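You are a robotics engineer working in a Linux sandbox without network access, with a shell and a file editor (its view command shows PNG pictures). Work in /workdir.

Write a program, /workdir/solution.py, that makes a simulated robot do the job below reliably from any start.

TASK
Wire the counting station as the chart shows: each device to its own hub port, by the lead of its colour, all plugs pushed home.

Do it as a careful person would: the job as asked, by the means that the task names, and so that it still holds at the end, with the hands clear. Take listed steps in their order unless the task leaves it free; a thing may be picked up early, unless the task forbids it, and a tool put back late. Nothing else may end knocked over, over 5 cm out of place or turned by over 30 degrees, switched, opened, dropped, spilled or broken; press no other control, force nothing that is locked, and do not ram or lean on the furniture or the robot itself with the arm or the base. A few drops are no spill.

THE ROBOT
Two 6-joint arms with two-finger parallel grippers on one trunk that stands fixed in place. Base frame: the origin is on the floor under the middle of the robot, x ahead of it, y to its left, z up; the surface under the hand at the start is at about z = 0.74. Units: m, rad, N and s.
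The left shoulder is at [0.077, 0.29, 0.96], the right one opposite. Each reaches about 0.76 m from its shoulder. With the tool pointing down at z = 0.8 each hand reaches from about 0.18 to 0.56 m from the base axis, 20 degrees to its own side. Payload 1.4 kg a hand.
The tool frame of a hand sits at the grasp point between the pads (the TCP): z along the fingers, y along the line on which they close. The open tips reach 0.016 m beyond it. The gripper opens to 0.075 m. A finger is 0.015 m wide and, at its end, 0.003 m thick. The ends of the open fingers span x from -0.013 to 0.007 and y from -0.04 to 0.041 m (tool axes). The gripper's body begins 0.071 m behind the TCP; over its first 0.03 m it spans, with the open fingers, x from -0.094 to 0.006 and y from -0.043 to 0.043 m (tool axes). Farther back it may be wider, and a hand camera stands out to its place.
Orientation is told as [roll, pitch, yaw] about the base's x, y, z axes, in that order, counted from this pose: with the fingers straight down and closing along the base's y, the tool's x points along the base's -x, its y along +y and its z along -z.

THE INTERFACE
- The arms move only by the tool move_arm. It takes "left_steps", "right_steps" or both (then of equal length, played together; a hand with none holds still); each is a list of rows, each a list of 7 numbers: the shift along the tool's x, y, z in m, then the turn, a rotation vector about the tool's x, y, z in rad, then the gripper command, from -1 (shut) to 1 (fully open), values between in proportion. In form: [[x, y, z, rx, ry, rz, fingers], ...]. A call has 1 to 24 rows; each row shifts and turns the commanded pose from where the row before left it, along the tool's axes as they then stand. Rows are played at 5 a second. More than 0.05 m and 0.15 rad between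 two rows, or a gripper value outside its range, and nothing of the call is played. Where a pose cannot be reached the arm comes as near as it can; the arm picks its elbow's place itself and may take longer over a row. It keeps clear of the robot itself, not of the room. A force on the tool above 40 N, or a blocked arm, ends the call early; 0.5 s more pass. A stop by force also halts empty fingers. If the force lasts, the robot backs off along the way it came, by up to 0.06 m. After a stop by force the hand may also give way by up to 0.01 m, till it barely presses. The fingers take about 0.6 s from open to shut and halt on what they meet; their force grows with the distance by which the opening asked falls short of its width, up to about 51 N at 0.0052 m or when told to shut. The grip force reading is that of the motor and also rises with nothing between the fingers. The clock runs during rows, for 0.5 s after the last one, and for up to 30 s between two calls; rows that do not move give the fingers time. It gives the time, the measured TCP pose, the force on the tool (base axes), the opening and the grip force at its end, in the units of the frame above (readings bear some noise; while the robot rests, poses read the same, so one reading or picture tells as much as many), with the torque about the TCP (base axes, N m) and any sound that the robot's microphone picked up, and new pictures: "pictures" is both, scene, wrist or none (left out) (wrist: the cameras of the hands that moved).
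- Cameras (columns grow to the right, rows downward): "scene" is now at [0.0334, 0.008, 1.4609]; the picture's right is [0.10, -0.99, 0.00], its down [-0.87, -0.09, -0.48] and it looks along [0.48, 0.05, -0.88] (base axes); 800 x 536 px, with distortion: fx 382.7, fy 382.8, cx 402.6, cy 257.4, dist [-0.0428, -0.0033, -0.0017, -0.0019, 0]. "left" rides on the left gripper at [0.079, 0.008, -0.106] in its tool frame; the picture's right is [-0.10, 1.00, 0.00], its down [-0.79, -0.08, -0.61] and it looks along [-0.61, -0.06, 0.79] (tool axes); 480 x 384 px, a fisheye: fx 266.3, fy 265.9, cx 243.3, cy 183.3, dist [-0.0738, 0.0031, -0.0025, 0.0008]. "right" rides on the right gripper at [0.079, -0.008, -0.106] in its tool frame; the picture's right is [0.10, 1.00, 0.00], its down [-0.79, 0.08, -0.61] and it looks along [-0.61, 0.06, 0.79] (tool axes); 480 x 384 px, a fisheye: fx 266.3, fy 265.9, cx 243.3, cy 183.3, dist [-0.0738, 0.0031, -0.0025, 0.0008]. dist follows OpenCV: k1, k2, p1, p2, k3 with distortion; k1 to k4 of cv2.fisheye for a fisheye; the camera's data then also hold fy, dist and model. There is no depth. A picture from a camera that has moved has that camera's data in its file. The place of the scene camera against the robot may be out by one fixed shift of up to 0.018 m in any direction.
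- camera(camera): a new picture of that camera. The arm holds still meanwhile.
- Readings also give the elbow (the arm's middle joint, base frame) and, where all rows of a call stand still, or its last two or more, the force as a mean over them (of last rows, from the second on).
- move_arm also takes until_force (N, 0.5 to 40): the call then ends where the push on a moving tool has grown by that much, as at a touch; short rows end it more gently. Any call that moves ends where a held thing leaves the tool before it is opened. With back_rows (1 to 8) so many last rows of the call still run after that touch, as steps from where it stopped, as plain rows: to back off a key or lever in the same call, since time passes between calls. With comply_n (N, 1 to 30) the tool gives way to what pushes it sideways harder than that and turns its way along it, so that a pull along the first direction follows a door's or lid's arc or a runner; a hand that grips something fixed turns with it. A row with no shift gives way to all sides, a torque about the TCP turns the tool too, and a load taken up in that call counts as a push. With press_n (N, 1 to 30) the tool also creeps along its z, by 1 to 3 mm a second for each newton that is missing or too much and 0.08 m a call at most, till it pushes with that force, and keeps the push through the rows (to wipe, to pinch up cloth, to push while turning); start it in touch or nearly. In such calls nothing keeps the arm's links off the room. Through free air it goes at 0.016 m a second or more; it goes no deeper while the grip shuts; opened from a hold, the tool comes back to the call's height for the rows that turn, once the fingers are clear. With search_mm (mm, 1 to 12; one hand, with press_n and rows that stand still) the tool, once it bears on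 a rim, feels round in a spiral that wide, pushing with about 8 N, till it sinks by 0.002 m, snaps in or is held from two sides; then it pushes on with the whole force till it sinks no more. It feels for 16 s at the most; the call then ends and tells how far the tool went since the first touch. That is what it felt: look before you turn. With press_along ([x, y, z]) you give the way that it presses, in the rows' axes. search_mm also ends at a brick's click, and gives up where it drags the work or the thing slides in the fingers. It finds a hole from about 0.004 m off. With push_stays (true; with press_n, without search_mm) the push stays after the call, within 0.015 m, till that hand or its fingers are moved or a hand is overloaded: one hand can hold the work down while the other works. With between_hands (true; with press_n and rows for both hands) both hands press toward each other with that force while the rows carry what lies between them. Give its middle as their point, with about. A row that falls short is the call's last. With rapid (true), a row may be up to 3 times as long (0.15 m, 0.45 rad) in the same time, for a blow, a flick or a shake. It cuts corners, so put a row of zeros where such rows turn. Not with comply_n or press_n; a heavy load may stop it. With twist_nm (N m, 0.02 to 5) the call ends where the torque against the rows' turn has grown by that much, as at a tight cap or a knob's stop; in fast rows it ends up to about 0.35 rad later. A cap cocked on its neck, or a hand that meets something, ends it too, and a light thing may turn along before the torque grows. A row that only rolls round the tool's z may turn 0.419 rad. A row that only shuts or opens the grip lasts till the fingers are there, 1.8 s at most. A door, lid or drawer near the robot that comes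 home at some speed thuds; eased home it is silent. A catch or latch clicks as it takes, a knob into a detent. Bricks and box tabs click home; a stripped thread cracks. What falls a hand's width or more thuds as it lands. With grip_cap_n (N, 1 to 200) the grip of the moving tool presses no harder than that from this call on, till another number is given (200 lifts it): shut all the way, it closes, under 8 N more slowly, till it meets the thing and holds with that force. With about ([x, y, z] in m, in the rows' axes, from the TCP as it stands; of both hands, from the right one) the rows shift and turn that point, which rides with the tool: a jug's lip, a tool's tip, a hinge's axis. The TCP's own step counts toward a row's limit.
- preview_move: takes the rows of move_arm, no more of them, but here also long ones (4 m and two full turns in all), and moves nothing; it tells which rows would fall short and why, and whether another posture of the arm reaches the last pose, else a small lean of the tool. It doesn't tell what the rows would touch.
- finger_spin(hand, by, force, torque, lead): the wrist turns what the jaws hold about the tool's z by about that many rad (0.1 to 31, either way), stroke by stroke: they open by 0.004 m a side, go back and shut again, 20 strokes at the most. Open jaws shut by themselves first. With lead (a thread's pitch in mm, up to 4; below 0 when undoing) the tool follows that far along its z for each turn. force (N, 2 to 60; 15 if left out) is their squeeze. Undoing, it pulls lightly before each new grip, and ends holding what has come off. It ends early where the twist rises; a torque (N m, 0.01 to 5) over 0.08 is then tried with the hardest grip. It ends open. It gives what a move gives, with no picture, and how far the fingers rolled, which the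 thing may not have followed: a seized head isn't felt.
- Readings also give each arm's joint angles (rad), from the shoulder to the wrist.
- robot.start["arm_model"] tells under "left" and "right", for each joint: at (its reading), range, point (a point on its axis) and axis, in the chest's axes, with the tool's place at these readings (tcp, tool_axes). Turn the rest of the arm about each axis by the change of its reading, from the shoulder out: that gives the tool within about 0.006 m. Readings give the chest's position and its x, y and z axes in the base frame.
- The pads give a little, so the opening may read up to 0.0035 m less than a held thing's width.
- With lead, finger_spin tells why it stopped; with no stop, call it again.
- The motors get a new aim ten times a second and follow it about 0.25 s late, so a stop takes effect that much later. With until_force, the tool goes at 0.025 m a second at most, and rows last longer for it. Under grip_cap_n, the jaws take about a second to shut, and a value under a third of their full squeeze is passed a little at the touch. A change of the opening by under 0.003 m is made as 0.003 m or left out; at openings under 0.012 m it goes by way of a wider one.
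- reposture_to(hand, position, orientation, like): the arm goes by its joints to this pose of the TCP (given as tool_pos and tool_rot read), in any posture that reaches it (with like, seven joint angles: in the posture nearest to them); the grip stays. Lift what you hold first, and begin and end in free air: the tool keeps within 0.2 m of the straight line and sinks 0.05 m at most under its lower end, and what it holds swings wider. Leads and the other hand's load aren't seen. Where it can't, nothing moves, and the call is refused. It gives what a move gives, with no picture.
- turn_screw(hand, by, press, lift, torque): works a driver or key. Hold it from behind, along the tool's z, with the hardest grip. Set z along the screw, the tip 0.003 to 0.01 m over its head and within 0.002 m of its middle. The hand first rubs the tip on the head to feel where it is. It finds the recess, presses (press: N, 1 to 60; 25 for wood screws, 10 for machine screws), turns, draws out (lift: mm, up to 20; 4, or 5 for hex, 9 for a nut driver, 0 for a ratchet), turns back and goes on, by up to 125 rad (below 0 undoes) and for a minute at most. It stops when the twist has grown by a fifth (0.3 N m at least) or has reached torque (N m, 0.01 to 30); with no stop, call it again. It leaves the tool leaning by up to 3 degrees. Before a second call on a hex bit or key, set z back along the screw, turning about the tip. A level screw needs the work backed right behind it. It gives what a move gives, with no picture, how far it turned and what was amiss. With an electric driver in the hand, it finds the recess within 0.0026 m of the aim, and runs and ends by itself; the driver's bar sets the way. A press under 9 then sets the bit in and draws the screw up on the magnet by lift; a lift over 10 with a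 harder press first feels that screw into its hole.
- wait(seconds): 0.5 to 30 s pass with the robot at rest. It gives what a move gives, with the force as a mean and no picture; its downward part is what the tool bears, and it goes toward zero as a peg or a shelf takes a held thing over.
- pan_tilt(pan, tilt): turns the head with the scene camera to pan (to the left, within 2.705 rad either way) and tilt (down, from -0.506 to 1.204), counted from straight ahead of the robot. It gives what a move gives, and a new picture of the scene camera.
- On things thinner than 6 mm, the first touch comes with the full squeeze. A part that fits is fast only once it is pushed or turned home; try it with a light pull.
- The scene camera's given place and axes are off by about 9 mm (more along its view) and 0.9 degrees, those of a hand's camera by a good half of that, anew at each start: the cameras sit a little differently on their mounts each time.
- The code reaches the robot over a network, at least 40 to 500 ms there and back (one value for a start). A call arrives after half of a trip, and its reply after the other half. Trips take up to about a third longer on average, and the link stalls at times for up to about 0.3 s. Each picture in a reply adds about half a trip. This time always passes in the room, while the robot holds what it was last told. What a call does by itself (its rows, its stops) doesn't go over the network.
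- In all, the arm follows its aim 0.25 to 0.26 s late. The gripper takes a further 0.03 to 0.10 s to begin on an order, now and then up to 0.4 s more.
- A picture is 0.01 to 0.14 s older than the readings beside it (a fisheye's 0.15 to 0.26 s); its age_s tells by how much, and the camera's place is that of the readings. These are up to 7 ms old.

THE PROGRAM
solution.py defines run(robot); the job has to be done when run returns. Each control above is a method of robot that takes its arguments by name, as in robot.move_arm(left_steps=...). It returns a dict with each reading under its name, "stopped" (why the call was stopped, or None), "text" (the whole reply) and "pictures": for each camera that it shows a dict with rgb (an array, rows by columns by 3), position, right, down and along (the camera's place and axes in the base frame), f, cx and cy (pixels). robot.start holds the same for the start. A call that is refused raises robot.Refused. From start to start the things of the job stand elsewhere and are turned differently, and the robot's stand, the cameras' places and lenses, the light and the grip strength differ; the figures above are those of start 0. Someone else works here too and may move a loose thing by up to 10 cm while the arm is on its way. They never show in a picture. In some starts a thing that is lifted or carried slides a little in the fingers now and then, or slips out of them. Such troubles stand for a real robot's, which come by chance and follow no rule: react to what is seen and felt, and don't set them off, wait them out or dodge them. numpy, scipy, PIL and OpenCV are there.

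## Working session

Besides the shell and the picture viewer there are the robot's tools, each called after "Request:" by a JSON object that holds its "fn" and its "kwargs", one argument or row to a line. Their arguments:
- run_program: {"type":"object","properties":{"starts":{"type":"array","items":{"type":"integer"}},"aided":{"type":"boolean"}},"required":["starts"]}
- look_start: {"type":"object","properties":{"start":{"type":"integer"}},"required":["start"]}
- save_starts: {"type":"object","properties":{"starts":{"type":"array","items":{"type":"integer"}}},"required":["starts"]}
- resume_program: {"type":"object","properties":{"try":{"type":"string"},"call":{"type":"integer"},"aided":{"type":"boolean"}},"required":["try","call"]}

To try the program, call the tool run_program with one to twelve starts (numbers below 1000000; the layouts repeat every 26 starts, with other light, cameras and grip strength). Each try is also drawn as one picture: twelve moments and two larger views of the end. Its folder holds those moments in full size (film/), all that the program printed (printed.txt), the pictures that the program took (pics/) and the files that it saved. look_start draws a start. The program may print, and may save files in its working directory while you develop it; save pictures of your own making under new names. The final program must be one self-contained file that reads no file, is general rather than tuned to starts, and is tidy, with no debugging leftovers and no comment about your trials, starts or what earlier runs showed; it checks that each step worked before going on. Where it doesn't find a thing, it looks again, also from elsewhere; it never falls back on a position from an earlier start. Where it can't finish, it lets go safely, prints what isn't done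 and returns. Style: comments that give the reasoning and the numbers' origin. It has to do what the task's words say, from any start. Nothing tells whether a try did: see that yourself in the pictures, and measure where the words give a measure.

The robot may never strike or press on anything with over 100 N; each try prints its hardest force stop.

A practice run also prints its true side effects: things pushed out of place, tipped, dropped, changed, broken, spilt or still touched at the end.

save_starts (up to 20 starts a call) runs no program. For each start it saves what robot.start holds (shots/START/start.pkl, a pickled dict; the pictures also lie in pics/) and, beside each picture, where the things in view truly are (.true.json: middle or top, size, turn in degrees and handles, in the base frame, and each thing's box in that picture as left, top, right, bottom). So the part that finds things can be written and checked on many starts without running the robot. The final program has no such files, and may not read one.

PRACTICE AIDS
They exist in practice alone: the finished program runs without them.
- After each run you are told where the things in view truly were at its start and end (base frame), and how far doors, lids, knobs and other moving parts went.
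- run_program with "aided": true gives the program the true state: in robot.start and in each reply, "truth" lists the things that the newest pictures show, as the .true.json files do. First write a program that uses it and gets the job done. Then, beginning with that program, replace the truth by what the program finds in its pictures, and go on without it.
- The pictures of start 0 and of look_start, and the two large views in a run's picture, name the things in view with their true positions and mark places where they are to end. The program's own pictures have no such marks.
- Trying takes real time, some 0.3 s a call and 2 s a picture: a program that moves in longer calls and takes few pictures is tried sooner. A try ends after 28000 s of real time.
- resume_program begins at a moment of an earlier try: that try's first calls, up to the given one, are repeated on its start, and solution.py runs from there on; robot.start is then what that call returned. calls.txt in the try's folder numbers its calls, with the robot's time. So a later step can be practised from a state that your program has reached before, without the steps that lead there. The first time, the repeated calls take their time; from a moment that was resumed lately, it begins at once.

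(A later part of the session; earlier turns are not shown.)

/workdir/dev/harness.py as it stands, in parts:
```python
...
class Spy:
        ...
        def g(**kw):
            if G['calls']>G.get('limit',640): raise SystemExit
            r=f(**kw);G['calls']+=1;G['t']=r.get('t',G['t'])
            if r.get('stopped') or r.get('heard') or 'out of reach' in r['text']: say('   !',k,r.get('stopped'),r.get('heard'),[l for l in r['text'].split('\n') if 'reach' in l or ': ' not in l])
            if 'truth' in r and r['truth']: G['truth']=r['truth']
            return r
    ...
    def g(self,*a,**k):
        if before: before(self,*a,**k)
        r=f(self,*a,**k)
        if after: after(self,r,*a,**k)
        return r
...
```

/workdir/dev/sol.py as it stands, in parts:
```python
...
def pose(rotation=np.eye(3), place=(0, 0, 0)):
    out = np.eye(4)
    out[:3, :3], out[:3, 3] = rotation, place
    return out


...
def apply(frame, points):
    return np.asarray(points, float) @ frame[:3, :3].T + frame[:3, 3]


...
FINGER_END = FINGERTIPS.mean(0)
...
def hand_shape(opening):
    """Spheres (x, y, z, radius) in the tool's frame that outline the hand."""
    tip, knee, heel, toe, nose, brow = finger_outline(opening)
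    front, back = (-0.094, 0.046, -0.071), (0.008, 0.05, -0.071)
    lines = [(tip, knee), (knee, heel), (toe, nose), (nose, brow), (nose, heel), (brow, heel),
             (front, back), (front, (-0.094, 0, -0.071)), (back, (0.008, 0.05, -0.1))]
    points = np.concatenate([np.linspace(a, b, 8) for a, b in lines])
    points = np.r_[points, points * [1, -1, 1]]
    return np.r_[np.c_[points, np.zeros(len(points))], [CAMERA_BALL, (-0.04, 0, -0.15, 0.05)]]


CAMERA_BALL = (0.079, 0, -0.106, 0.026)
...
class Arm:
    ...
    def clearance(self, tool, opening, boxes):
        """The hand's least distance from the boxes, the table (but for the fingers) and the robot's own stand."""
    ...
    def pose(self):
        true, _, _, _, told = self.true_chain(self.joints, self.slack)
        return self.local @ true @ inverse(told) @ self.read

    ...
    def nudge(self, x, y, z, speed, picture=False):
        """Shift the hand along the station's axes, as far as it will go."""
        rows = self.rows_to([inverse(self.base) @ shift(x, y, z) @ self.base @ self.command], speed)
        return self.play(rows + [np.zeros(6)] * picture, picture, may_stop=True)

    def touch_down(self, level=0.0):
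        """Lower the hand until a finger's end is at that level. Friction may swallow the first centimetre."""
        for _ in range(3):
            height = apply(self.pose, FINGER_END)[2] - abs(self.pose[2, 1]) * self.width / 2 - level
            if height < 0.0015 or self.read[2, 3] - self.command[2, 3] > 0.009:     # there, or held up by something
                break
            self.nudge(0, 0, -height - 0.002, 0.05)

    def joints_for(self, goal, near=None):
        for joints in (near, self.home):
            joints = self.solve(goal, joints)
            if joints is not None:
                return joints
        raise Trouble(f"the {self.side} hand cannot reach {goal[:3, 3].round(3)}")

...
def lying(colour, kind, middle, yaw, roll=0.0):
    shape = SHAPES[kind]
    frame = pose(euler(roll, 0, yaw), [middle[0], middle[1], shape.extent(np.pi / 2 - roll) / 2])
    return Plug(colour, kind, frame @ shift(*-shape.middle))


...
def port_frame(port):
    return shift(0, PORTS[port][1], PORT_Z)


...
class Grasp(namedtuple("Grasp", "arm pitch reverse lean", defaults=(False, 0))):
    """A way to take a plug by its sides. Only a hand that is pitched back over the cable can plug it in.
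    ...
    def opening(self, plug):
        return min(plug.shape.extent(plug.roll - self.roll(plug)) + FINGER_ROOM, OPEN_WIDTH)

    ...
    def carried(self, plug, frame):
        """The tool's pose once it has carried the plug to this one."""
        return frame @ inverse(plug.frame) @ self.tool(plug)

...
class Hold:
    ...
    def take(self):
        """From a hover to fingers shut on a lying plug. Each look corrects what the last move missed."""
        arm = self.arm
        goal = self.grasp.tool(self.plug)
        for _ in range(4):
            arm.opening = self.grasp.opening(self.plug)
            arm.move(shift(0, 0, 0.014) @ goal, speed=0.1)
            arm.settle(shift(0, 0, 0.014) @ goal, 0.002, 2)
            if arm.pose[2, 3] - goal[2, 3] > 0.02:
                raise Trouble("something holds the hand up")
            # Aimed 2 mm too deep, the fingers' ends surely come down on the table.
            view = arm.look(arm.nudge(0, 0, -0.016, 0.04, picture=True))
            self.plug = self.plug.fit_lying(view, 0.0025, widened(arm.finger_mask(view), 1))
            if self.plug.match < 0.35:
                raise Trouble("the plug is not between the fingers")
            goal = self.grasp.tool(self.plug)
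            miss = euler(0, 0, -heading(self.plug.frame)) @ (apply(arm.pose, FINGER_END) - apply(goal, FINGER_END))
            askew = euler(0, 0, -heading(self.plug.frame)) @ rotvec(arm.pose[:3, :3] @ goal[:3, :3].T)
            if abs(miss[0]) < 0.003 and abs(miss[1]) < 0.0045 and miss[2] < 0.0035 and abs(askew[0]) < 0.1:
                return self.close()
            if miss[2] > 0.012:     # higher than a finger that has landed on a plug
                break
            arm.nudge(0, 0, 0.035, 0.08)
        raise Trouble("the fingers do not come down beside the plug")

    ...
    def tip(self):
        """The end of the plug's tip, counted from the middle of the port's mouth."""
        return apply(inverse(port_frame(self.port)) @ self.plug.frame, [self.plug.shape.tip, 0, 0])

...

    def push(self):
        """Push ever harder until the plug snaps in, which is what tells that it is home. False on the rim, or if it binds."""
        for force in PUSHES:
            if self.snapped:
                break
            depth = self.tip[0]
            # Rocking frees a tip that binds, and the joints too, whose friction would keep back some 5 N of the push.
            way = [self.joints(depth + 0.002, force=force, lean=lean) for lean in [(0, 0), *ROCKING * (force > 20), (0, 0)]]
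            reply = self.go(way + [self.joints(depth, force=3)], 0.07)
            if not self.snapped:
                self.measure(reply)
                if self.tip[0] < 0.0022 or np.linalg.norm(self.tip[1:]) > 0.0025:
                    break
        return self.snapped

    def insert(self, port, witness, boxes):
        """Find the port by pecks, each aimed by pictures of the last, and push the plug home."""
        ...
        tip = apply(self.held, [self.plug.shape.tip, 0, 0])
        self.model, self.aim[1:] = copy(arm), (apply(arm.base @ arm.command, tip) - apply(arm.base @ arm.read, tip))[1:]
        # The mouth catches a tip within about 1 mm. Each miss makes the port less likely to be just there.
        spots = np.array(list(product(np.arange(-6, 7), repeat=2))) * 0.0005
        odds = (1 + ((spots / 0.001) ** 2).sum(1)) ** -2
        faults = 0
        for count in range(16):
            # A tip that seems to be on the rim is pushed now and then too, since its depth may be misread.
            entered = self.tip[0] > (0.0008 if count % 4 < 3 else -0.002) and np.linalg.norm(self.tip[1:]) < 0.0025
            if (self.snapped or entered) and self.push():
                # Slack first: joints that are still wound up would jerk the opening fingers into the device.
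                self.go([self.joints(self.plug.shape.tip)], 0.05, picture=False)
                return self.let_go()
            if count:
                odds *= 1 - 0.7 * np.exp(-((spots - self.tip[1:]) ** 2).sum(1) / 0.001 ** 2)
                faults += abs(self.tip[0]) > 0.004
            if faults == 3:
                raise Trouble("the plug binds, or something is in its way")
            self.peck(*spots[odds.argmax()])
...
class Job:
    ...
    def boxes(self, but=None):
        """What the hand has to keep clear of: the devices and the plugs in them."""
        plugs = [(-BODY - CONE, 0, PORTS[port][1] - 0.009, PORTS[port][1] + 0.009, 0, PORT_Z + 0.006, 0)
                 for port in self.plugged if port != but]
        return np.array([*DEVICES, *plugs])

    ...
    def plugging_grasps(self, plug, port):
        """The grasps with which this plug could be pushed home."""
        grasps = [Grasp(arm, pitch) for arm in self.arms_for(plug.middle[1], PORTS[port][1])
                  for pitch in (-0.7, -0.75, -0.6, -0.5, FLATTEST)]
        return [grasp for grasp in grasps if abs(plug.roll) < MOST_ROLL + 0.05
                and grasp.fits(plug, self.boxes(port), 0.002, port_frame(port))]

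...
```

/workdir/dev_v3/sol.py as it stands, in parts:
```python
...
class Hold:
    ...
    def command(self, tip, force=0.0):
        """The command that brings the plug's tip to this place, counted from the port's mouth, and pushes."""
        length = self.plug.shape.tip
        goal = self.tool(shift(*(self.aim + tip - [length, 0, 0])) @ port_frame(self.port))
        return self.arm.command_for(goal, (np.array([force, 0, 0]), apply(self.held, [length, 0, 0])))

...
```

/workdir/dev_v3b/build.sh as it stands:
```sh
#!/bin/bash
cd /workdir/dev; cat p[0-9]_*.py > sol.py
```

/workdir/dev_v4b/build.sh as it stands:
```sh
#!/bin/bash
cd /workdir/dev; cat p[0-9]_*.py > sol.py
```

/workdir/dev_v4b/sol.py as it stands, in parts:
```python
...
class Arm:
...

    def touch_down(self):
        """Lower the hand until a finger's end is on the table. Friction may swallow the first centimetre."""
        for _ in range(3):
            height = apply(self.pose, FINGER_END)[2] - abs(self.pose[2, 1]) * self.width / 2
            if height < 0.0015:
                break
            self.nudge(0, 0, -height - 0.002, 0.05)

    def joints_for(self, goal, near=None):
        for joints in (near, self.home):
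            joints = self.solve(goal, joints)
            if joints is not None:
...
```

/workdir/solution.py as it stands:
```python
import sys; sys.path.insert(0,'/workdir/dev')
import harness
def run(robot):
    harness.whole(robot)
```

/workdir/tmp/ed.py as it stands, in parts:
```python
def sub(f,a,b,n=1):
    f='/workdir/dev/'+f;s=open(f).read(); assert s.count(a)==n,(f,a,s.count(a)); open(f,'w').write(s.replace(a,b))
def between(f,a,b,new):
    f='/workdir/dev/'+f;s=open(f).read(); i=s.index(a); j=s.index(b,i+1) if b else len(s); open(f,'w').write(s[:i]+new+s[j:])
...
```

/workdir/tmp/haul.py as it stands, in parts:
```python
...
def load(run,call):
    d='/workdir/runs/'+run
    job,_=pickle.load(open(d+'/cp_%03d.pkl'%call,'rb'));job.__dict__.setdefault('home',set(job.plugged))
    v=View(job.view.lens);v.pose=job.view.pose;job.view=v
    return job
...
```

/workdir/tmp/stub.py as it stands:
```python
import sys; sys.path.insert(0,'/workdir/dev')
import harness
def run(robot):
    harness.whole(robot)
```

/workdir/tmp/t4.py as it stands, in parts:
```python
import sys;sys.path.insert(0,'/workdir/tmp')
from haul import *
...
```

```bash
cd /workdir; cat > tmp/e3.py <<'EOF'
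import sys; sys.path.insert(0,'/workdir/tmp')
from ed import *
between(A,"    front, back = (-0.094, 0.046, -0.071)","    points = np.r_[points, points * [1, -1, 1]]",'''    edges = [(toe, tip), (nose, knee), (brow, heel)]
    body = [((-0.094, y, -0.071), (0.008, y, -0.071)) for y in (0, 0.048)] + [((-0.094, 0.048, -0.1), (0.008, 0.05, -0.1))]
    points = np.concatenate([np.linspace(np.linspace(*a, 12), np.linspace(*b, 12), 12).reshape(-1, 3)
                             for strip in (edges, body) for a, b in zip(strip, strip[1:])])
''')
between(A,"    def touch_down(self, level=0.0):","    def joints_for",'''    def touch_down(self):
        """Lower the hand until a finger's end, or the camera, is on the table. Friction may swallow the first centimetre."""
        for _ in range(3):
            height = min(apply(self.pose, FINGER_END)[2] - abs(self.pose[2, 1]) * self.width / 2,
                         apply(self.pose, CAMERA_BALL[:3])[2] - CAMERA_BALL[3] - 0.002)
            if height < 0.0015 or self.read[2, 3] - self.command[2, 3] > 0.009:     # there, or held up by something
                break
            if self.nudge(0, 0, -height - 0.002, 0.05)["stopped"]:
                break

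''')
sub(H,"abs(miss[1]) < 0.0045","abs(miss[1]) < 0.006")
sub(H,'''    def push(self):
''','''    def entered(self, depth):
        """Whether the tip is in the mouth: seen that deep, or so well centred that rather its depth is misread."""
        off = np.linalg.norm(self.tip[1:])
        return off < 0.0025 and self.tip[0] > (depth if off > 0.0008 else -0.001)

    def push(self):
''')
sub(H,'''                if self.tip[0] < 0.0022 or np.linalg.norm(self.tip[1:]) > 0.0025:
''','''                if not self.entered(min(0.0022, depth + 0.0003)):    # on the rim it gets no further, or skids off
''')
sub(H,'''            entered = self.tip[0] > (0.0008 if count % 4 < 3 else -0.002) and np.linalg.norm(self.tip[1:]) < 0.0025
            if (self.snapped or entered) and self.push():
''','''            if (self.snapped or self.entered(0.0008 if count % 4 < 3 else -0.002)) and self.push():
''')
EOF
python3 tmp/e3.py; bash dev/build.sh; sed -n '/^def hand_shape/,/^CAMERA_BALL/p' dev/sol.py; timeout 550 python3 tmp/t4.py; cat tmp/t12.py
```

```text
def hand_shape(opening):
    """Spheres (x, y, z, radius) in the tool's frame that outline the hand."""
    tip, knee, heel, toe, nose, brow = finger_outline(opening)
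    edges = [(toe, tip), (nose, knee), (brow, heel)]
    body = [((-0.094, y, -0.071), (0.008, y, -0.071)) for y in (0, 0.048)] + [((-0.094, 0.048, -0.1), (0.008, 0.05, -0.1))]
    points = np.concatenate([np.linspace(np.linspace(*a, 12), np.linspace(*b, 12), 12).reshape(-1, 3)
                             for strip in (edges, body) for a, b in zip(strip, strip[1:])])
    points = np.r_[points, points * [1, -1, 1]]
    return np.r_[np.c_[points, np.zeros(len(points))], [CAMERA_BALL, (-0.04, 0, -0.15, 0.05)]]


CAMERA_BALL = (0.079, 0, -0.106, 0.026)
0 0 green 1 (36,417,191 gap 14 n0) 4.3s
0 0 yellow 0 5.8s
0.07 0 green 0 3.7s
0.07 0 yellow 0 4.9s
0 -0.05 green 1 (32,422,209 gap 17 n0) 4.1s
0 -0.05 yellow 1 (17,-386,171 gap 13 n0) 4.0s
0 0.05 green 0 3.9s
0 0.05 yellow 0 5.6s
-0.04 0 green 0 3.5s
-0.04 0 yellow 0 4.7s
import sys,pickle,glob,json,cv2,numpy as np
sys.path.insert(0,'/workdir/dev')
from sol import *
def truth(s):
    t={}
    for f in glob.glob('/workdir/shots/%d/pics/*.true.json'%s):
        t.update({x['name']:x for x in json.load(open(f))['things']})
    return t
if __name__=='__main__':
  T=[]
  for s in range(26):
    st=pickle.load(open('/workdir/shots/%d/start.pkl'%s,'rb'));v=View(st['pictures']['scene']);S=find_station(v);t=truth(s)
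    c=t.get('wiring chart',dict(centre=0,yaw=0))
    print(s,c['centre'],c['yaw'],None if S is None else S.frame[:2,3].round(3),*['%s %s %s'%(k[:3],np.round(np.array(t[k+' flat plug']['centre'][:2])*1000).astype(int),t[k+' flat plug']['yaw']) for k in ('green','blue','red','yellow') if k+' flat plug' in t])
    if s>=13:
        im=st['pictures']['scene']['rgb'][90:350,60:740,::-1].copy();cv2.putText(im,str(s),(5,25),0,0.9,(0,0,255),2);T.append(cv2.resize(im,None,fx=0.76,fy=0.76,interpolation=cv2.INTER_AREA))
  while len(T)%3: T.append(T[0]*0)
  cv2.imwrite('/workdir/tmp/a.png',np.vstack([np.hstack(T[i:i+3]) for i in range(0,len(T),3)]))
```

```bash
cd /workdir; cat > tmp/t14.py <<'EOF'
import sys;sys.path.insert(0,'/workdir/tmp')
from haul import *
job=load('040_start13',21);job.failed=set()
for port in range(8):
    job.plugged={p:None for p in range(8) if p!=port}
    plug=lying('red',PORTS[port][2],(-0.06,PORTS[port][1]),0)
    print(port,[(g.arm.side[0],g.pitch,round(1000*g.arm.clearance(g.carried(plug,port_frame(port)),g.opening(plug),job.boxes(port)),1)) for g in job.plugging_grasps(plug,port)])
EOF
python3 tmp/t14.py; cp tmp/stub.py solution.py
```

```text
0 [('l', -0.7, np.float64(5.7)), ('l', -0.75, np.float64(9.5)), ('l', -0.78, np.float64(10.1))]
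1 [('l', -0.7, np.float64(9.5)), ('l', -0.75, np.float64(11.8)), ('l', -0.6, np.float64(5.2)), ('l', -0.78, np.float64(12.6))]
2 [('l', -0.7, np.float64(11.0)), ('l', -0.75, np.float64(12.4)), ('l', -0.6, np.float64(7.4)), ('l', -0.5, np.float64(4.0)), ('l', -0.78, np.float64(12.6)), ('r', -0.7, np.float64(11.0)), ('r', -0.75, np.float64(12.4)), ('r', -0.6, np.float64(7.4)), ('r', -0.5, np.float64(4.0)), ('r', -0.78, np.float64(12.6))]
3 [('l', -0.7, np.float64(11.0)), ('l', -0.75, np.float64(12.4)), ('l', -0.6, np.float64(7.4)), ('l', -0.5, np.float64(4.0)), ('l', -0.78, np.float64(12.6)), ('r', -0.7, np.float64(11.0)), ('r', -0.75, np.float64(12.4)), ('r', -0.6, np.float64(7.4)), ('r', -0.5, np.float64(4.0)), ('r', -0.78, np.float64(12.6))]
4 [('r', -0.7, np.float64(11.0)), ('r', -0.75, np.float64(12.4)), ('r', -0.6, np.float64(7.4)), ('r', -0.5, np.float64(4.0)), ('r', -0.78, np.float64(12.6)), ('l', -0.7, np.float64(11.0)), ('l', -0.75, np.float64(12.4)), ('l', -0.6, np.float64(7.4)), ('l', -0.5, np.float64(4.0)), ('l', -0.78, np.float64(12.6))]
5 [('r', -0.7, np.float64(11.0)), ('r', -0.75, np.float64(12.4)), ('r', -0.6, np.float64(7.4)), ('r', -0.5, np.float64(4.0)), ('r', -0.78, np.float64(12.6)), ('l', -0.7, np.float64(11.0)), ('l', -0.75, np.float64(12.4)), ('l', -0.6, np.float64(7.4)), ('l', -0.5, np.float64(4.0)), ('l', -0.78, np.float64(12.6))]
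6 [('r', -0.7, np.float64(10.9)), ('r', -0.75, np.float64(12.4)), ('r', -0.6, np.float64(7.4)), ('r', -0.5, np.float64(2.9)), ('r', -0.78, np.float64(12.6)), ('l', -0.7, np.float64(10.9)), ('l', -0.75, np.float64(12.4)), ('l', -0.6, np.float64(7.4)), ('l', -0.78, np.float64(12.6))]
7 [('r', -0.7, np.float64(11.0)), ('r', -0.75, np.float64(12.4)), ('r', -0.6, np.float64(7.4)), ('r', -0.5, np.float64(4.0)), ('r', -0.78, np.float64(12.6))]
```

```bash
cd /workdir; cat >> tmp/t14.py <<'EOF'
job.plugged={}
plug=lying('red','barrel',(-0.06,0.3),0)
for p in (-0.6,-0.55,-0.5,-0.45,-0.4):
    g=Grasp(job.arms[0],p);print(p,round(1000*g.arm.clearance(g.carried(plug,port_frame(0)),0.01,job.boxes()),1))
EOF
python3 tmp/t14.py | tail -5; grep -A8 "took.*green barrel" runs/040_start19/log.txt | cut -c1-170
```

```text
-0.6 0.0
-0.55 0.0
-0.5 0.0
-0.45 0.0
-0.4 0.0
 345   707   took left pitch (-0.7, False, 0) green barrel( -61, 330, -23) s0 f0.00 m0.90 w 9.8 held [-10.    0.   23.1] [180.  -52.5 180. ] end in plug [-14.7   0.   -7.
 345   707   carry left barrel [-51.4 317.2  40.1] [  0.  -52.5   0. ] (0.048, False)
 350   716     tip barrel [-15.9  -0.1   2.2] rpy [ -0.2 -10.3  -0.2] m0.69 end [-18.6  -4.2] p-42.0 F [-2. -2. -1.] marks 96
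 352   719     tip barrel [-3.9  1.   0.1] rpy [-0.3 -0.4 -0. ] m0.72 end [-19.4  -4.2] p-41.7 F [-1.  0.  0.] marks 94
 354   724     tip barrel [ 2.8  0.4 -0.2] rpy [ 0.3 -0.7 -0. ] m0.81 end [-19.5  -3.8] p-41.1 F [-6. -0. -0.] marks 92
 354   724     push barrel 12
 356   728     tip barrel [ 4.6  0.9 -0.4] rpy [ 0.3 -0.5  0.1] m0.76 end [-19.5  -3.5] p-41.3 F [-3. -0. -1.] marks 92
 356   728     push barrel 19
 357   734    ! move_arm None snap []
```

Request:
{"fn": "run_program", "kwargs": {
  "starts": [33,36,37,15,16,17]
}}

```text
start 33: the program ran to its end; ended at 902 s after 401 calls; force stops 0; side effects: none; picture: runs/041_start33/film.png
truly, at the start (base frame, m): green lead middle [0.461, 0.383, 0.742]; green flat plug middle [0.338, 0.317, 0.745], turned 75.0 degrees; green barrel plug middle [0.35, 0.364, 0.745], turned 75.0 degrees; blue lead middle [0.335, -0.203, 0.742]; blue flat plug middle [0.368, -0.114, 0.745], turned -35.0 degrees; blue jack plug middle [0.409, -0.139, 0.745], turned -35.0 degrees; red lead middle [0.342, 0.073, 0.742]; red flat plug middle [0.344, -0.019, 0.745], turned 166.0 degrees; red square plug middle [0.297, -0.009, 0.746], turned 166.0 degrees; yellow lead middle [0.458, -0.356, 0.742]; yellow flat plug middle [0.334, -0.376, 0.745], turned 102.0 degrees; yellow slim plug middle [0.325, -0.329, 0.744], turned 102.0 degrees
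truly, at the end (base frame, m): green lead middle [0.357, 0.181, 0.758]; green flat plug middle [0.446, 0.032, 0.775], turned -90.0 degrees; green barrel plug middle [0.445, 0.325, 0.776], turned -90.0 degrees; blue lead middle [0.37, 0.134, 0.759]; blue flat plug middle [0.446, 0.076, 0.776], turned -90.0 degrees; blue jack plug middle [0.448, 0.19, 0.776], turned -90.0 degrees; red lead middle [0.361, -0.106, 0.76]; red flat plug middle [0.446, -0.056, 0.775], turned -90.0 degrees; red square plug middle [0.448, -0.155, 0.776], turned -90.0 degrees; yellow lead middle [0.336, -0.139, 0.756]; yellow flat plug middle [0.446, -0.012, 0.775], turned -90.0 degrees; yellow slim plug middle [0.444, -0.28, 0.776], turned -91.0 degrees; blank block middle [0.378, -0.591, 0.75], turned -13.0 degrees; letter f block middle [0.376, -0.649, 0.752], turned -78.0 degrees; figure five block middle [0.436, -0.591, 0.752], turned -84.0 degrees; letter r block middle [0.439, -0.644, 0.752], turned -76.0 degrees

start 36: the program ran to its end; ended at 1440 s after 542 calls; force stops 4, the hardest at 40 N; side effects: none; picture: runs/041_start36/film.png
truly, at the start (base frame, m): green lead middle [0.442, 0.389, 0.742]; green flat plug middle [0.31, 0.333, 0.745], turned 87.0 degrees; green barrel plug middle [0.313, 0.381, 0.745], turned 86.0 degrees; blue lead middle [0.432, -0.169, 0.742]; blue flat plug middle [0.38, -0.097, 0.745], turned 33.0 degrees; blue jack plug middle [0.419, -0.069, 0.745], turned 33.0 degrees; red lead middle [0.418, 0.247, 0.742]; red flat plug middle [0.391, 0.159, 0.745], turned 146.0 degrees; red square plug middle [0.35, 0.184, 0.746], turned 146.0 degrees; yellow lead middle [0.527, -0.425, 0.742]; yellow flat plug middle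 [0.395, -0.448, 0.745], turned 89.0 degrees; yellow slim plug middle [0.397, -0.4, 0.744], turned 89.0 degrees
truly, at the end (base frame, m): green lead middle [0.353, 0.18, 0.759]; green flat plug middle [0.446, 0.032, 0.776], turned -90.0 degrees; green barrel plug middle [0.446, 0.325, 0.776], turned -90.0 degrees; blue lead middle [0.374, 0.132, 0.761]; blue flat plug middle [0.446, 0.076, 0.776], turned -90.0 degrees; blue jack plug middle [0.448, 0.19, 0.776], turned -90.0 degrees; red lead middle [0.361, -0.108, 0.761]; red flat plug middle [0.446, -0.056, 0.775], turned -90.0 degrees; red square plug middle [0.448, -0.155, 0.776], turned -90.0 degrees; yellow lead middle [0.333, -0.143, 0.75]; yellow flat plug middle [0.446, -0.012, 0.775], turned -90.0 degrees; yellow slim plug middle [0.441, -0.278, 0.769], turned -95.0 degrees; blank block middle [0.378, -0.591, 0.75], turned -13.0 degrees; letter f block middle [0.376, -0.649, 0.752], turned -78.0 degrees; figure five block middle [0.436, -0.591, 0.752], turned -84.0 degrees; letter r block middle [0.439, -0.644, 0.752], turned -76.0 degrees

start 37: the program ran to its end; ended at 767 s after 386 calls; force stops 0; side effects: none; picture: runs/041_start37/film.png
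truly, at the start (base frame, m): green lead middle [0.447, 0.378, 0.742]; green flat plug middle [0.335, 0.29, 0.745], turned 93.0 degrees; green barrel plug middle [0.333, 0.338, 0.745], turned 93.0 degrees; blue lead middle [0.425, -0.231, 0.742]; blue flat plug middle [0.376, -0.151, 0.745], turned 20.0 degrees; blue jack plug middle [0.42, -0.133, 0.745], turned 20.0 degrees; red lead middle [0.385, 0.212, 0.742]; red flat plug middle [0.361, 0.123, 0.745], turned 150.0 degrees; red square plug middle [0.319, 0.146, 0.746], turned 150.0 degrees; yellow lead middle [0.532, -0.375, 0.742]; yellow flat plug middle [0.408, -0.41, 0.745], turned 104.0 degrees; yellow slim plug middle [0.397, -0.363, 0.744], turned 104.0 degrees
truly, at the end (base frame, m): green lead middle [0.355, 0.181, 0.757]; green flat plug middle [0.446, 0.032, 0.775], turned -90.0 degrees; green barrel plug middle [0.446, 0.325, 0.775], turned -90.0 degrees; blue lead middle [0.371, 0.133, 0.76]; blue flat plug middle [0.446, 0.076, 0.776], turned -90.0 degrees; blue jack plug middle [0.448, 0.19, 0.776], turned -90.0 degrees; red lead middle [0.361, -0.105, 0.761]; red flat plug middle [0.446, -0.056, 0.776], turned -90.0 degrees; red square plug middle [0.448, -0.155, 0.776], turned -90.0 degrees; yellow lead middle [0.335, -0.142, 0.756]; yellow flat plug middle [0.446, -0.012, 0.776], turned -90.0 degrees; yellow slim plug middle [0.445, -0.28, 0.776], turned -90.0 degrees; blank block middle [0.378, -0.591, 0.75], turned -13.0 degrees; letter f block middle [0.376, -0.649, 0.752], turned -78.0 degrees; figure five block middle [0.436, -0.591, 0.752], turned -84.0 degrees; letter r block middle [0.439, -0.644, 0.752], turned -76.0 degrees

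start 15: the program ran to its end; ended at 745 s after 367 calls; force stops 0; side effects: none; picture: runs/041_start15/film.png
truly, at the start (base frame, m): green lead middle [0.485, 0.415, 0.742]; green flat plug middle [0.39, 0.312, 0.745], turned 125.0 degrees; green barrel plug middle [0.363, 0.351, 0.745], turned 125.0 degrees; blue lead middle [0.375, -0.241, 0.742]; blue flat plug middle [0.351, -0.148, 0.745], turned 0.0 degrees; blue jack plug middle [0.399, -0.146, 0.745], turned 0.0 degrees; red lead middle [0.393, 0.188, 0.742]; red flat plug middle [0.411, 0.098, 0.745], turned 176.0 degrees; red square plug middle [0.363, 0.1, 0.746], turned 176.0 degrees; yellow lead middle [0.449, -0.367, 0.742]; yellow flat plug middle [0.329, -0.408, 0.745], turned 110.0 degrees; yellow slim plug middle [0.314, -0.362, 0.744], turned 110.0 degrees; wiring chart middle [0.7, -0.112, 0.873], turned -84.0 degrees
truly, at the end (base frame, m): green lead middle [0.352, 0.177, 0.756]; green flat plug middle [0.446, 0.032, 0.775], turned -90.0 degrees; green barrel plug middle [0.445, 0.325, 0.775], turned -90.0 degrees; blue lead middle [0.37, 0.134, 0.759]; blue flat plug middle [0.446, 0.076, 0.775], turned -91.0 degrees; blue jack plug middle [0.448, 0.19, 0.776], turned -90.0 degrees; red lead middle [0.361, -0.106, 0.761]; red flat plug middle [0.446, -0.056, 0.776], turned -90.0 degrees; red square plug middle [0.448, -0.155, 0.776], turned -90.0 degrees; yellow lead middle [0.335, -0.14, 0.756]; yellow flat plug middle [0.446, -0.012, 0.776], turned -90.0 degrees; yellow slim plug middle [0.445, -0.28, 0.776], turned -90.0 degrees; blank block middle [0.378, -0.591, 0.75], turned -13.0 degrees; letter f block middle [0.376, -0.649, 0.752], turned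 -78.0 degrees; figure five block middle [0.436, -0.591, 0.752], turned -84.0 degrees; letter r block middle [0.439, -0.644, 0.752], turned -76.0 degrees

start 16: the program ran to its end; ended at 773 s after 387 calls; force stops 0; side effects: none; picture: runs/041_start16/film.png
truly, at the start (base frame, m): green lead middle [0.451, 0.378, 0.742]; green flat plug middle [0.333, 0.3, 0.745], turned 83.0 degrees; green barrel plug middle [0.338, 0.347, 0.745], turned 83.0 degrees; blue lead middle [0.397, -0.203, 0.742]; blue flat plug middle [0.353, -0.119, 0.745], turned 13.0 degrees; blue jack plug middle [0.399, -0.105, 0.745], turned 13.0 degrees; red lead middle [0.406, 0.231, 0.742]; red flat plug middle [0.412, 0.139, 0.745], turned 168.0 degrees; red square plug middle [0.364, 0.147, 0.746], turned 168.0 degrees; yellow lead middle [0.502, -0.376, 0.742]; yellow flat plug middle [0.406, -0.324, 0.745], turned 80.0 degrees; yellow slim plug middle [0.416, -0.277, 0.744], turned 80.0 degrees
truly, at the end (base frame, m): green lead middle [0.357, 0.181, 0.758]; green flat plug middle [0.446, 0.032, 0.776], turned -90.0 degrees; green barrel plug middle [0.446, 0.325, 0.776], turned -90.0 degrees; blue lead middle [0.37, 0.134, 0.76]; blue flat plug middle [0.446, 0.076, 0.776], turned -90.0 degrees; blue jack plug middle [0.448, 0.19, 0.776], turned -90.0 degrees; red lead middle [0.361, -0.106, 0.759]; red flat plug middle [0.446, -0.056, 0.775], turned -90.0 degrees; red square plug middle [0.448, -0.155, 0.776], turned -90.0 degrees; yellow lead middle [0.347, -0.128, 0.756]; yellow flat plug middle [0.446, -0.012, 0.776], turned -90.0 degrees; yellow slim plug middle [0.445, -0.28, 0.776], turned -89.0 degrees; blank block middle [0.378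, -0.591, 0.75], turned -13.0 degrees; letter f block middle [0.376, -0.649, 0.752], turned -78.0 degrees; figure five block middle [0.436, -0.591, 0.752], turned -84.0 degrees; letter r block middle [0.439, -0.644, 0.752], turned -76.0 degrees

start 17: the program ran to its end; ended at 847 s after 433 calls; force stops 0; side effects: none; picture: runs/041_start17/film.png
truly, at the start (base frame, m): green lead middle [0.498, 0.41, 0.743]; green flat plug middle [0.39, 0.327, 0.745], turned 71.0 degrees; green barrel plug middle [0.405, 0.372, 0.745], turned 71.0 degrees; blue lead middle [0.305, -0.16, 0.742]; blue flat plug middle [0.336, -0.07, 0.745], turned -33.0 degrees; blue jack plug middle [0.377, -0.094, 0.745], turned -33.0 degrees; red lead middle [0.396, 0.087, 0.742]; red flat plug middle [0.367, 0.0, 0.745], turned 146.0 degrees; red square plug middle [0.326, 0.025, 0.746], turned 146.0 degrees; yellow lead middle [0.496, -0.401, 0.742]; yellow flat plug middle [0.373, -0.444, 0.745], turned 106.0 degrees; yellow slim plug middle [0.361, -0.397, 0.744], turned 106.0 degrees; wiring chart middle [0.702, -0.083, 0.873], turned -76.0 degrees
truly, at the end (base frame, m): green lead middle [0.369, 0.149, 0.77]; green flat plug middle [0.446, 0.032, 0.776], turned -90.0 degrees; green barrel plug middle [0.445, 0.325, 0.776], turned -90.0 degrees; blue lead middle [0.369, 0.136, 0.765]; blue flat plug middle [0.446, 0.076, 0.776], turned -91.0 degrees; blue jack plug middle [0.448, 0.19, 0.776], turned -90.0 degrees; red lead middle [0.361, -0.106, 0.76]; red flat plug middle [0.446, -0.056, 0.776], turned -90.0 degrees; red square plug middle [0.448, -0.155, 0.776], turned -89.0 degrees; yellow lead middle [0.335, -0.142, 0.756]; yellow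 flat plug middle [0.446, -0.012, 0.775], turned -90.0 degrees; yellow slim plug middle [0.445, -0.28, 0.776], turned -91.0 degrees; blank block middle [0.378, -0.591, 0.75], turned -13.0 degrees; letter f block middle [0.376, -0.649, 0.752], turned -78.0 degrees; figure five block middle [0.436, -0.591, 0.752], turned -84.0 degrees; figure seven block middle [0.374, -0.707, 0.752], turned -87.0 degrees
```

```bash
cd /workdir; for s in 33 37 15 16 17; do echo == $s; grep -n "Setback\|force\|out of reach\|Traceback\|END\|pop\|thud\|detour" runs/041_start$s/log.txt | cut -c1-220; done; sed -n '/took.*yellow slim/,$p' runs/041_start36/log.txt | cut -c1-175 | grep -v "sees\|SURVEY" | head -150
```

```text
== 33
103: 225   489   detour right pitch -0.3 rev False lean 0 -> [ -96.2 -337.3   15.1] [ 47.1 -11.9 -21.4]
197: 401   901 END home [0, 1, 2, 3, 4, 5, 6, 7] cpu 70 MB 199
== 37
184: 386   767 END home [0, 1, 2, 3, 4, 5, 6, 7] cpu 64 MB 197
== 15
183: 367   745 END home [0, 1, 2, 3, 4, 5, 6, 7] cpu 62 MB 197
== 16
190: 387   773 END home [0, 1, 2, 3, 4, 5, 6, 7] cpu 69 MB 197
== 17
203: 433   846 END home [0, 1, 2, 3, 4, 5, 6, 7] cpu 76 MB 194
 259   584   took right pitch (-0.7, False, 0) yellow slim( -64,-271,  28) s0 f0.00 m0.90 w 11.8 held [-10.7   0.   23.1] [180.  -40.8 180. ] end in plug [-16.6   0.   -4.9]
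 259   584   carry right slim [ -48.3 -290.4   44.5] [  0.  -40.8   0. ] (0.048, False)
 264   592     tip slim [-16.9  -0.2  -2.5] rpy [-0.1  1.6  0.1] m0.73 end [-19.4  -3.2] p-42.0 F [0. 0. 0.] marks 142
 266   596     tip slim [-2.4  1.9 -0.6] rpy [ 0.1 -0.7  0. ] m0.88 end [-22.1  -2.4] p-41.2 F [-0.  1. -0.] marks 129
 268   601     tip slim [ 2.2 -0.1 -0.2] rpy [0.  0.5 0.1] m0.90 end [-22.1  -2.6] p-41.4 F [-8.  0.  1.] marks 125
 268   601     push slim 12
 270   606     tip slim [ 2.7 -0.2 -0.6] rpy [0.1 0.5 0. ] m0.85 end [-22.1  -2.5] p-42.0 F [ 2.  1. -2.] marks 124
 270   606     push slim 19
 271   610    ! move_arm stopped in row 15 (right hand): the held thing left the tool; the commanded pose is now the measured one None []
Setback: the plug slipped out
Setback: no grasp reaches the plug
Setback: no grasp reaches the plug
Setback: no grasp reaches the plug
Setback: no grasp reaches the plug
Setback: no grasp reaches the plug
Setback: no grasp reaches the plug
 285   654   hover yellow flat( -73,-238,  19) s0 f0.00 m0.95 tilt 1 off [-1.7 -0.5  0.5] marks 222
 290   663   took right pitch (-0.7, False, 0) yellow flat( -74,-239,  19) s0 f0.00 m0.92 w 15.8 held [-11.6   0.   23.4] [180.  -39.9 180. ] end in plug [-17.4   0.   -5. ]
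 290   663   carry right flat [-50.9 -22.   44.5] [  0.  -39.9   0. ] (0.085, True)
 295   673     tip flat [-14.7  -0.2   2.9] rpy [0.3 0.8 0.1] m0.79 end [-20.6  -4.5] p-40.5 F [ 1. -0. -0.] marks 179
 297   676     tip flat [-5.8 -0.3  0.2] rpy [0.1 0.4 0.1] m0.74 end [-21.   -4.5] p-40.9 F [-1. -1. -0.] marks 144
 299   681     tip flat [0.7 2.6 0.9] rpy [-0.1 -0.1  0.5] m0.77 end [-21.   -4.6] p-40.9 F [-7. -1.  1.] marks 123
 301   686     tip flat [ 2.6 -0.   0.2] rpy [ 0.2 -0.   0.2] m0.83 end [-21.1  -4.4] p-40.9 F [-5. -1. -2.] marks 125
 301   686     push flat 12
 303   690     tip flat [ 4.5 -0.2  0.2] rpy [ 0.2 -0.4 -0. ] m0.66 end [-21.2  -4.5] p-40.8 F [-2.  1.  0.] marks 127
 303   690     push flat 19
 304   696    ! move_arm None snap []
 310   708   inspect 4 x -0.1 m0.77 marks 319
 314   718   hover green flat(-151, 324, 178) s0 f0.00 m0.88 tilt -0 off [-0.9 -0.2 -0.1] marks 205
 314   718   hover green barrel(-149, 373, 176) s0 f0.00 m0.92 tilt 3 off [-2.1 -0.3  1.3] marks 205
 314   718   pair green pair(-150, 347, 177) s0 f0.00 m0.88 w 62.4 gap 34.8 True
 318   730   took left pitch (0, True, 0) green pair(-150, 346, 177) s0 f0.00 m0.83 w 27.4 held [15.1  0.  11.8] [-179.8    0.4    0. ] end in plug [-10.2  -0.   -4.2]
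 318   730   carry left pair [-85.9 352.   29. ] [  0.    0.  128.4] (0.2,)
 324   746   part green flat^-5( -76, 353, -52) s0 f0.00 m0.64 green barrel( -92, 349, -52) s0 f0.00 m0.90 gap 0.7
 336   773   hover green barrel( -98, 329, -53) s0 f0.00 m0.88 tilt 2 off [ 0.6 -1.5  0.8] marks 130
 342   783   took left pitch (-0.7, False, 0) green barrel( -97, 329, -54) s0 f0.00 m0.92 w 9.8 held [-11.9   0.   23.9] [180.  -39.4 180. ] end in plug [-18.1   0.   -4.7]
 342   783   carry left barrel [-51.4 317.2  44.9] [  0.  -39.4   0. ] (0.048, False)
 347   793     tip barrel [-18.9   1.2  -2.2] rpy [0.  0.9 0.1] m0.75 end [-20.   -3.7] p-39.9 F [-1. -0. -0.] marks 91
 349   797     tip barrel [-3.2  0.7 -0. ] rpy [ 0.1 -0.5 -0.1] m0.95 end [-21.3  -3.5] p-39.4 F [ 0. -0. -1.] marks 89
 351   802     tip barrel [2.7 0.2 0. ] rpy [ 0.2  0.2 -0. ] m0.89 end [-21.3  -3.8] p-39.4 F [-5. -0. -2.] marks 85
 351   802     push barrel 12
 353   806     tip barrel [ 5.1  0.5 -0.9] rpy [0.2 0.7 0.2] m0.92 end [-21.3  -3.7] p-40.5 F [-0.  0. -3.] marks 88
 353   806     push barrel 19
 355   813     tip barrel [ 6.2  0.5 -0.9] rpy [0.5 0.1 0.4] m0.79 end [-21.3  -3.7] p-40.6 F [-3.  1. -1.] marks 85
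 355   813     push barrel 25
 356   820    ! move_arm stopped in row 24 (left hand): the arm was blocked; the commanded pose is now the measured one snap []
 362   833   inspect 0 x -1.3 m0.95 marks 201
 366   842   hover green flat( -58, 361, -54) s0 f0.00 m0.86 tilt -1 off [-0.4  0.9 -0.2] marks 76
 371   852   took left pitch (-0.7, False, 0) green flat( -58, 360, -54) s0 f0.00 m0.64 w 15.8 held [-11.5   0.   26.9] [180.  -47.7 180. ] end in plug [-19.2   0.   -4.8]
 371   852   carry left flat [-54.6  22.   43.6] [  0.  -47.7   0. ] (0.085, True)
 376   862     tip flat [-18.9   0.    3.8] rpy [ 0.1 -5.5 -0.2] m0.82 end [-17.3  -3.5] p-42.4 F [ 0. -0.  0.] marks 132
 378   866     tip flat [-4.8 -2.   1.6] rpy [ 0.1 -0.5 -0.2] m0.80 end [-17.6  -3.5] p-42.1 F [ 0. -0. -0.] marks 106
 380   871     tip flat [ 2.3 -0.1 -0.1] rpy [ 0.1 -0.3 -0. ] m0.73 end [-17.7  -3.4] p-42.0 F [-6.  1. -0.] marks 109
 380   871     push flat 12
 382   874     tip flat [ 4.3 -0.  -0.2] rpy [-0.  -0.4  0.3] m0.71 end [-17.7  -3.5] p-42.0 F [-2.  0. -0.] marks 109
 382   874     push flat 19
 383   880    ! move_arm None snap []
 389   892   inspect 3 x 0.1 m0.97 marks 302
 390   895   inspect 0 x 0.3 m0.94 marks 199
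 390   895   inspect 1 x -1.2 m0.97 marks 199
 391   898   inspect 2 x 0.0 m0.92 marks 302
 391   898   inspect 3 x 0.0 m0.91 marks 302
 394   907   inspect 4 x -0.1 m0.78 marks 291
 394   907   inspect 5 x -0.1 m0.72 marks 291
 395   910   inspect 6 x 0.2 m0.88 marks 213
 395   910   inspect 7 none marks 213
 398   914   detour right pitch -0.78 rev False lean 1 -> [ -80.6 -367.3   18.4] [ 18.5 -43.2 -64.1]
 399   919    ! move_arm stopped in row 14 (right hand): the force on the tool passed its limit at 40 N (the readings are from after the stop); the commanded pose is now the m
Setback: the right arm stopped (stopped in row 14 (right hand): the force on the tool passed its limit at 40 N (the readings are from after the stop); the commanded pose is no
 402   923   detour right pitch -0.78 rev False lean 1 -> [ -80.6 -367.2   18.3] [ 18.5 -43.2 -64.2]
 403   929   hover yellow slim^-49(   2,-288,  -7) s0 f0.00 m0.42 tilt 2 off [6.8 8.3 3.3] marks 85
 405   936   hover yellow slim^39(  -1,-287,  -2) s0 f0.00 m0.41 tilt 5 off [ 7.7 -0.2  4.9] marks 87
 407   945   hover yellow slim^-13(  -4,-290, -13) s0 f0.00 m0.44 tilt 15 off [ 4.2 -1.8  5.7] marks 84
 409   953   hover yellow slim^-61(  -1,-291, -10) s0 f0.00 m0.40 tilt 2 off [ 7.  -3.1  4.1] marks 85
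Setback: the looks at the plug do not agree
 413   963   detour right pitch -0.78 rev False lean 1 -> [ -80.7 -367.3   18.3] [ 18.5 -43.2 -64. ]
 414   969   hover yellow slim^-6(   4,-288,  -7) s0 f0.00 m0.35 tilt 2 off [9.5 8.4 1.3] marks 86
 416   977   hover yellow slim^-66(  -7,-290,  -9) s0 f0.00 m0.42 tilt 9 off [ 1.  -3.4  6.4] marks 85
 418   987   hover yellow slim( -10,-289,  -9) s0 f0.00 m0.45 tilt 28 off [-0.9 -1.   7.9] marks 85
 420   996   hover yellow slim^-12(  -1,-289, -12) s0 f0.00 m0.44 tilt 14 off [ 5.9 -1.4  4.1] marks 86
Setback: the looks at the plug do not agree
 424  1006   detour right pitch -0.78 rev False lean 1 -> [ -80.7 -367.3   18.3] [ 18.5 -43.2 -63.9]
 425  1012    ! move_arm stopped in row 14 (right hand): the force on the tool passed its limit at 40 N (the readings are from after the stop); the commanded pose is now the m
Setback: the right arm stopped (stopped in row 14 (right hand): the force on the tool passed its limit at 40 N (the readings are from after the stop); the commanded pose is no
 428  1016   detour right pitch -0.78 rev False lean 1 -> [ -80.7 -367.3   18.4] [ 18.5 -43.2 -63.9]
 429  1022   hover yellow slim(   4,-288,  -6) s0 f0.00 m0.35 tilt 3 off [9.5 8.6 1.2] marks 85
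 431  1030   hover yellow slim^68(  -8,-286,  -2) s0 f0.00 m0.40 tilt 9 off [0.4 1.  6.3] marks 86
 433  1040   hover yellow slim(  -2,-289, -14) s0 f0.00 m0.40 tilt 18 off [ 5.5 -1.1  3.9] marks 89
 435  1049   hover yellow slim(  -7,-289,  -8) s0 f0.00 m0.54 tilt 25 off [-0.6 -1.2  7.3] marks 85
Setback: the looks at the plug do not agree
 439  1059   detour right pitch -0.78 rev False lean 1 -> [ -80.6 -367.2   18.4] [ 18.5 -43.2 -64.3]
 440  1065   hover yellow slim^-4(  -5,-288,  -8) s0 f0.00 m0.38 tilt 20 off [0.1 8.8 5.2] marks 88
 442  1073   hover yellow slim^69(  -7,-285,  -1) s0 f0.00 m0.40 tilt 10 off [1.  1.3 6.3] marks 83
 444  1083   hover yellow slim^-88(  -2,-290, -17) s0 f0.00 m0.37 tilt 2 off [ 6.2 -2.2  2.6] marks 84
 446  1092   hover yellow slim^-7(   1,-290,  -9) s0 f0.00 m0.41 tilt 14 off [ 8.3 -1.6  3.5] marks 88
Setback: the looks at the plug do not agree
 450  1102   detour right pitch -0.78 rev False lean 1 -> [ -80.6 -367.3   18.3] [ 18.5 -43.2 -64. ]
 451  1108   hover yellow slim^-7(   4,-288,  -7) s0 f0.00 m0.36 tilt 5 off [8.7 8.3 1.6] marks 86
 453  1116   hover yellow slim^38(  -0,-287,  -3) s0 f0.00 m0.41 tilt 4 off [ 7.3 -0.5  4.5] marks 88
 455  1126   hover yellow slim^68(  -1,-285,  -1) s0 f0.00 m0.39 tilt 4 off [6.4 2.5 4.3] marks 81
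 457  1136   hover yellow slim^89(  -2,-289, -19) s0 f0.00 m0.35 tilt -1 off [ 4.7 -1.7  1.8] marks 89
Setback: the looks at the plug do not agree
 461  1148   inspect 0 x -0.2 m0.97 marks 197
 461  1148   inspect 1 x -1.0 m0.95 marks 197
 462  1152   inspect 2 x -0.2 m0.92 marks 303
 462  1152   inspect 3 x 0.1 m0.91 marks 303
 465  1161   inspect 4 x -0.1 m0.78 marks 291
 465  1161   inspect 5 x -0.2 m0.73 marks 291
 466  1164   inspect 6 x 0.2 m0.89 marks 206
 466  1164   inspect 7 none marks 206
 469  1168   detour right pitch -0.78 rev False lean 1 -> [ -80.6 -367.2   18.3] [ 18.5 -43.2 -64.3]
 470  1174   hover yellow slim^-59(  -7,-288,  -5) s0 f0.00 m0.40 tilt 7 off [-1.8  8.3  5.6] marks 86
 472  1182   hover yellow slim^64(  -4,-286,  -2) s0 f0.00 m0.39 tilt 4 off [4.  0.9 4.7] marks 88
 474  1192   hover yellow slim^-63(  -5,-291,  -9) s0 f0.00 m0.40 tilt 6 off [ 2.5 -3.2  5. ] marks 85
 476  1201   hover yellow slim^-54(   1,-290,  -8) s0 f0.00 m0.40 tilt 2 off [ 8.2 -2.5  3.2] marks 86
Setback: the looks at the plug do not agree
 480  1211   detour right pitch -0.78 rev False lean 1 -> [ -80.6 -367.3   18.3] [ 18.5 -43.2 -64.1]
 481  1217   hover yellow slim^-24(   2,-288,  -6) s0 f0.00 m0.41 tilt 4 off [7.6 8.3 3.5] marks 89
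 483  1225   hover yellow slim(  -8,-290,  -9) s0 f0.00 m0.72 tilt 27 off [-0.5 -3.2  8. ] marks 83
Setback: no grasp reaches the plug
 486  1232   detour right pitch -0.78 rev False lean 1 -> [ -80.7 -367.3   18.3] [ 18.5 -43.2 -64. ]
 487  1238   hover yellow slim^-5(   5,-288,  -6) s0 f0.00 m0.36 tilt 3 off [9.9 8.7 1.5] marks 87
 489  1246   hover yellow slim^-86(  -5,-290, -16) s0 f0.00 m0.45 tilt 11 off [ 2.3 -3.1  5.1] marks 84
 491  1256   hover yellow slim^89(  -2,-291, -17) s0 f0.00 m0.42 tilt 8 off [ 5.3 -3.5  3.8] marks 89
 493  1265   hover yellow slim^5(  -8,-288,  -5) s0 f0.00 m0.55 tilt 26 off [-0.1 -0.7  7.9] marks 83
Setback: the looks at the plug do not agree
 497  1275   detour right pitch -0.78 rev False lean 1 -> [ -80.6 -367.3   18.3] [ 18.5 -43.2 -64.1]
 498  1281   hover yellow slim^-50(  -2,-288,  -6) s0 f0.00 m0.36 tilt 3 off [3.6 8.6 4.3] marks 90
 500  1290   hover yellow slim^-59(  -8,-289,  -6) s0 f0.00 m0.39 tilt 11 off [-0.5 -3.   6.4] marks 84
 502  1299   hover yellow slim^26(  -0,-288,  -1) s0 f0.00 m0.41 tilt 9 off [7.6 0.2 4.7] marks 85
 504  1309   hover yellow slim^-88(  -1,-291, -18) s0 f0.00 m0.44 tilt 2 off [ 6.2 -3.3  2.5] marks 84
Setback: the looks at the plug do not agree
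 508  1318   detour right pitch -0.78 rev False lean 1 -> [ -80.6 -367.2   18.3] [ 18.5 -43.2 -64.2]
 509  1324   hover yellow slim^-6(   4,-288,  -7) s0 f0.00 m0.36 tilt 2 off [9.3 8.4 1.1] marks 89
 511  1333   hover yellow slim^18(  -1,-286,   2) s0 f0.00 m0.39 tilt 16 off [6.5 0.6 4.9] marks 83
 513  1342   hover yellow slim^-7(  -3,-290,  -8) s0 f0.00 m0.41 tilt 21 off [ 4.7 -1.9  4.8] marks 88
 515  1351   hover yellow slim(   2,-290,  -6) s0 f0.00 m0.53 tilt 23 off [ 8.9 -2.1  7. ] marks 84
Setback: the looks at the plug do not agree
 519  1361   detour right pitch -0.78 rev False lean 1 -> [ -80.7 -367.3   18.3] [ 18.5 -43.2 -63.9]
 520  1367   hover yellow slim^-39(   1,-288,  -6) s0 f0.00 m0.40 tilt 1 off [6.6 8.7 3.6] marks 90
 522  1375   hover yellow slim^68(  -7,-285,  -1) s0 f0.00 m0.40 tilt 8 off [0.8 1.4 6. ] marks 84
 524  1385    ! move_arm stopped in row 12 (right hand): the force on the tool passed its limit at 40 N (the readings are from after the stop); the commanded pose is now the m
Setback: the right arm stopped (stopped in row 12 (right hand): the force on the tool passed its limit at 40 N (the readings are from after the stop); the commanded pose is no
 527  1389   detour right pitch -0.78 rev False lean 1 -> [ -80.6 -367.2   18.4] [ 18.5 -43.2 -64.4]
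 528  1395   hover yellow slim^-6(   4,-288,  -7) s0 f0.00 m0.36 tilt 3 off [9.4 8.4 1.3] marks 89
 530  1404   hover yellow slim^67(  -7,-286,  -2) s0 f0.00 m0.40 tilt 8 off [-0.1  0.3  5.8] marks 89
 532  1413    ! move_arm stopped in row 12 (right hand): the force on the tool passed its limit at 40 N (the readings are from after the stop); the commanded pose is now the m
Setback: the right arm stopped (stopped in row 12 (right hand): the force on the tool passed its limit at 40 N (the readings are from after the stop); the commanded pose is no
 535  1421   inspect 0 x -0.7 m0.95 marks 211
 535  1421   inspect 1 x -1.1 m0.98 marks 211
```

```bash
cd /workdir; ls runs/041_start36/ov_2[67]* runs/041_start36/ov_39* runs/041_start36/ov_40*; python3 tmp/ov.py 041_start36 264-270,395,403-409 4; cat tmp/ov.py tmp/views.py
```

```text
runs/041_start36/ov_264_053.jpg
runs/041_start36/ov_266_054.jpg
runs/041_start36/ov_268_055.jpg
runs/041_start36/ov_270_056.jpg
runs/041_start36/ov_390_084.jpg
runs/041_start36/ov_390_085.jpg
runs/041_start36/ov_391_086.jpg
runs/041_start36/ov_391_087.jpg
runs/041_start36/ov_394_088.jpg
runs/041_start36/ov_394_089.jpg
runs/041_start36/ov_395_090.jpg
runs/041_start36/ov_395_091.jpg
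runs/041_start36/ov_403_092.jpg
runs/041_start36/ov_404_093.jpg
runs/041_start36/ov_405_094.jpg
runs/041_start36/ov_406_095.jpg
runs/041_start36/ov_407_096.jpg
runs/041_start36/ov_408_097.jpg
runs/041_start36/ov_409_098.jpg
"""ov.py RUN call,call-call,... [cols] : overlays of those calls -> b.png"""
import sys,glob,cv2,numpy as np,os
d=glob.glob('/workdir/runs/%s*'%sys.argv[1])[0]
rs=[tuple(map(int,(x.split('-')*2)[:2])) for x in sys.argv[2].split(',')]
n=int(sys.argv[3]) if len(sys.argv)>3 else 4
F=[f for f in sorted(glob.glob(d+'/ov_*_*.jpg')) if any(a<=int(os.path.basename(f).split('_')[1])<=b for a,b in rs)]
w=1560//n;h=w*11//13
T=[cv2.resize(cv2.imread(f),(w,h),interpolation=cv2.INTER_AREA) for f in F]
while len(T)%n: T.append(T[0]*0)
cv2.imwrite('/workdir/tmp/b.png',np.vstack([np.hstack(T[i:i+n]) for i in range(0,len(T),n)]))
import sys,glob,json,pickle,cv2,numpy as np
sys.path.insert(0,'/workdir/dev')
from sol import *
def looks(run):
    d='/workdir/runs/'+run
    R=pickle.load(open(d+'/rec.pkl','rb'))
    P=[(f,json.load(open(f))) for f in sorted(glob.glob(d+'/pics/*.json'),key=lambda f:int(f.split('/')[-1].split('_')[0])) if 'scene' not in f and 'true' not in f]
    k=len(P)-1
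    for r in R[::-1]:
        j=k
        while j>=0 and not (r['side'] in P[j][0] and np.allclose(P[j][1]['position'],r['lens']['position'],atol=1e-6)): j-=1
        if j>=0: r['file']=P[j][0][:-5]+'.png';k=j-1
    return R
def view(r):
    v=View(dict(r['lens'],rgb=cv2.imread(r['file'])[:,:,::-1]));v.pose=r['pose'];return v
```

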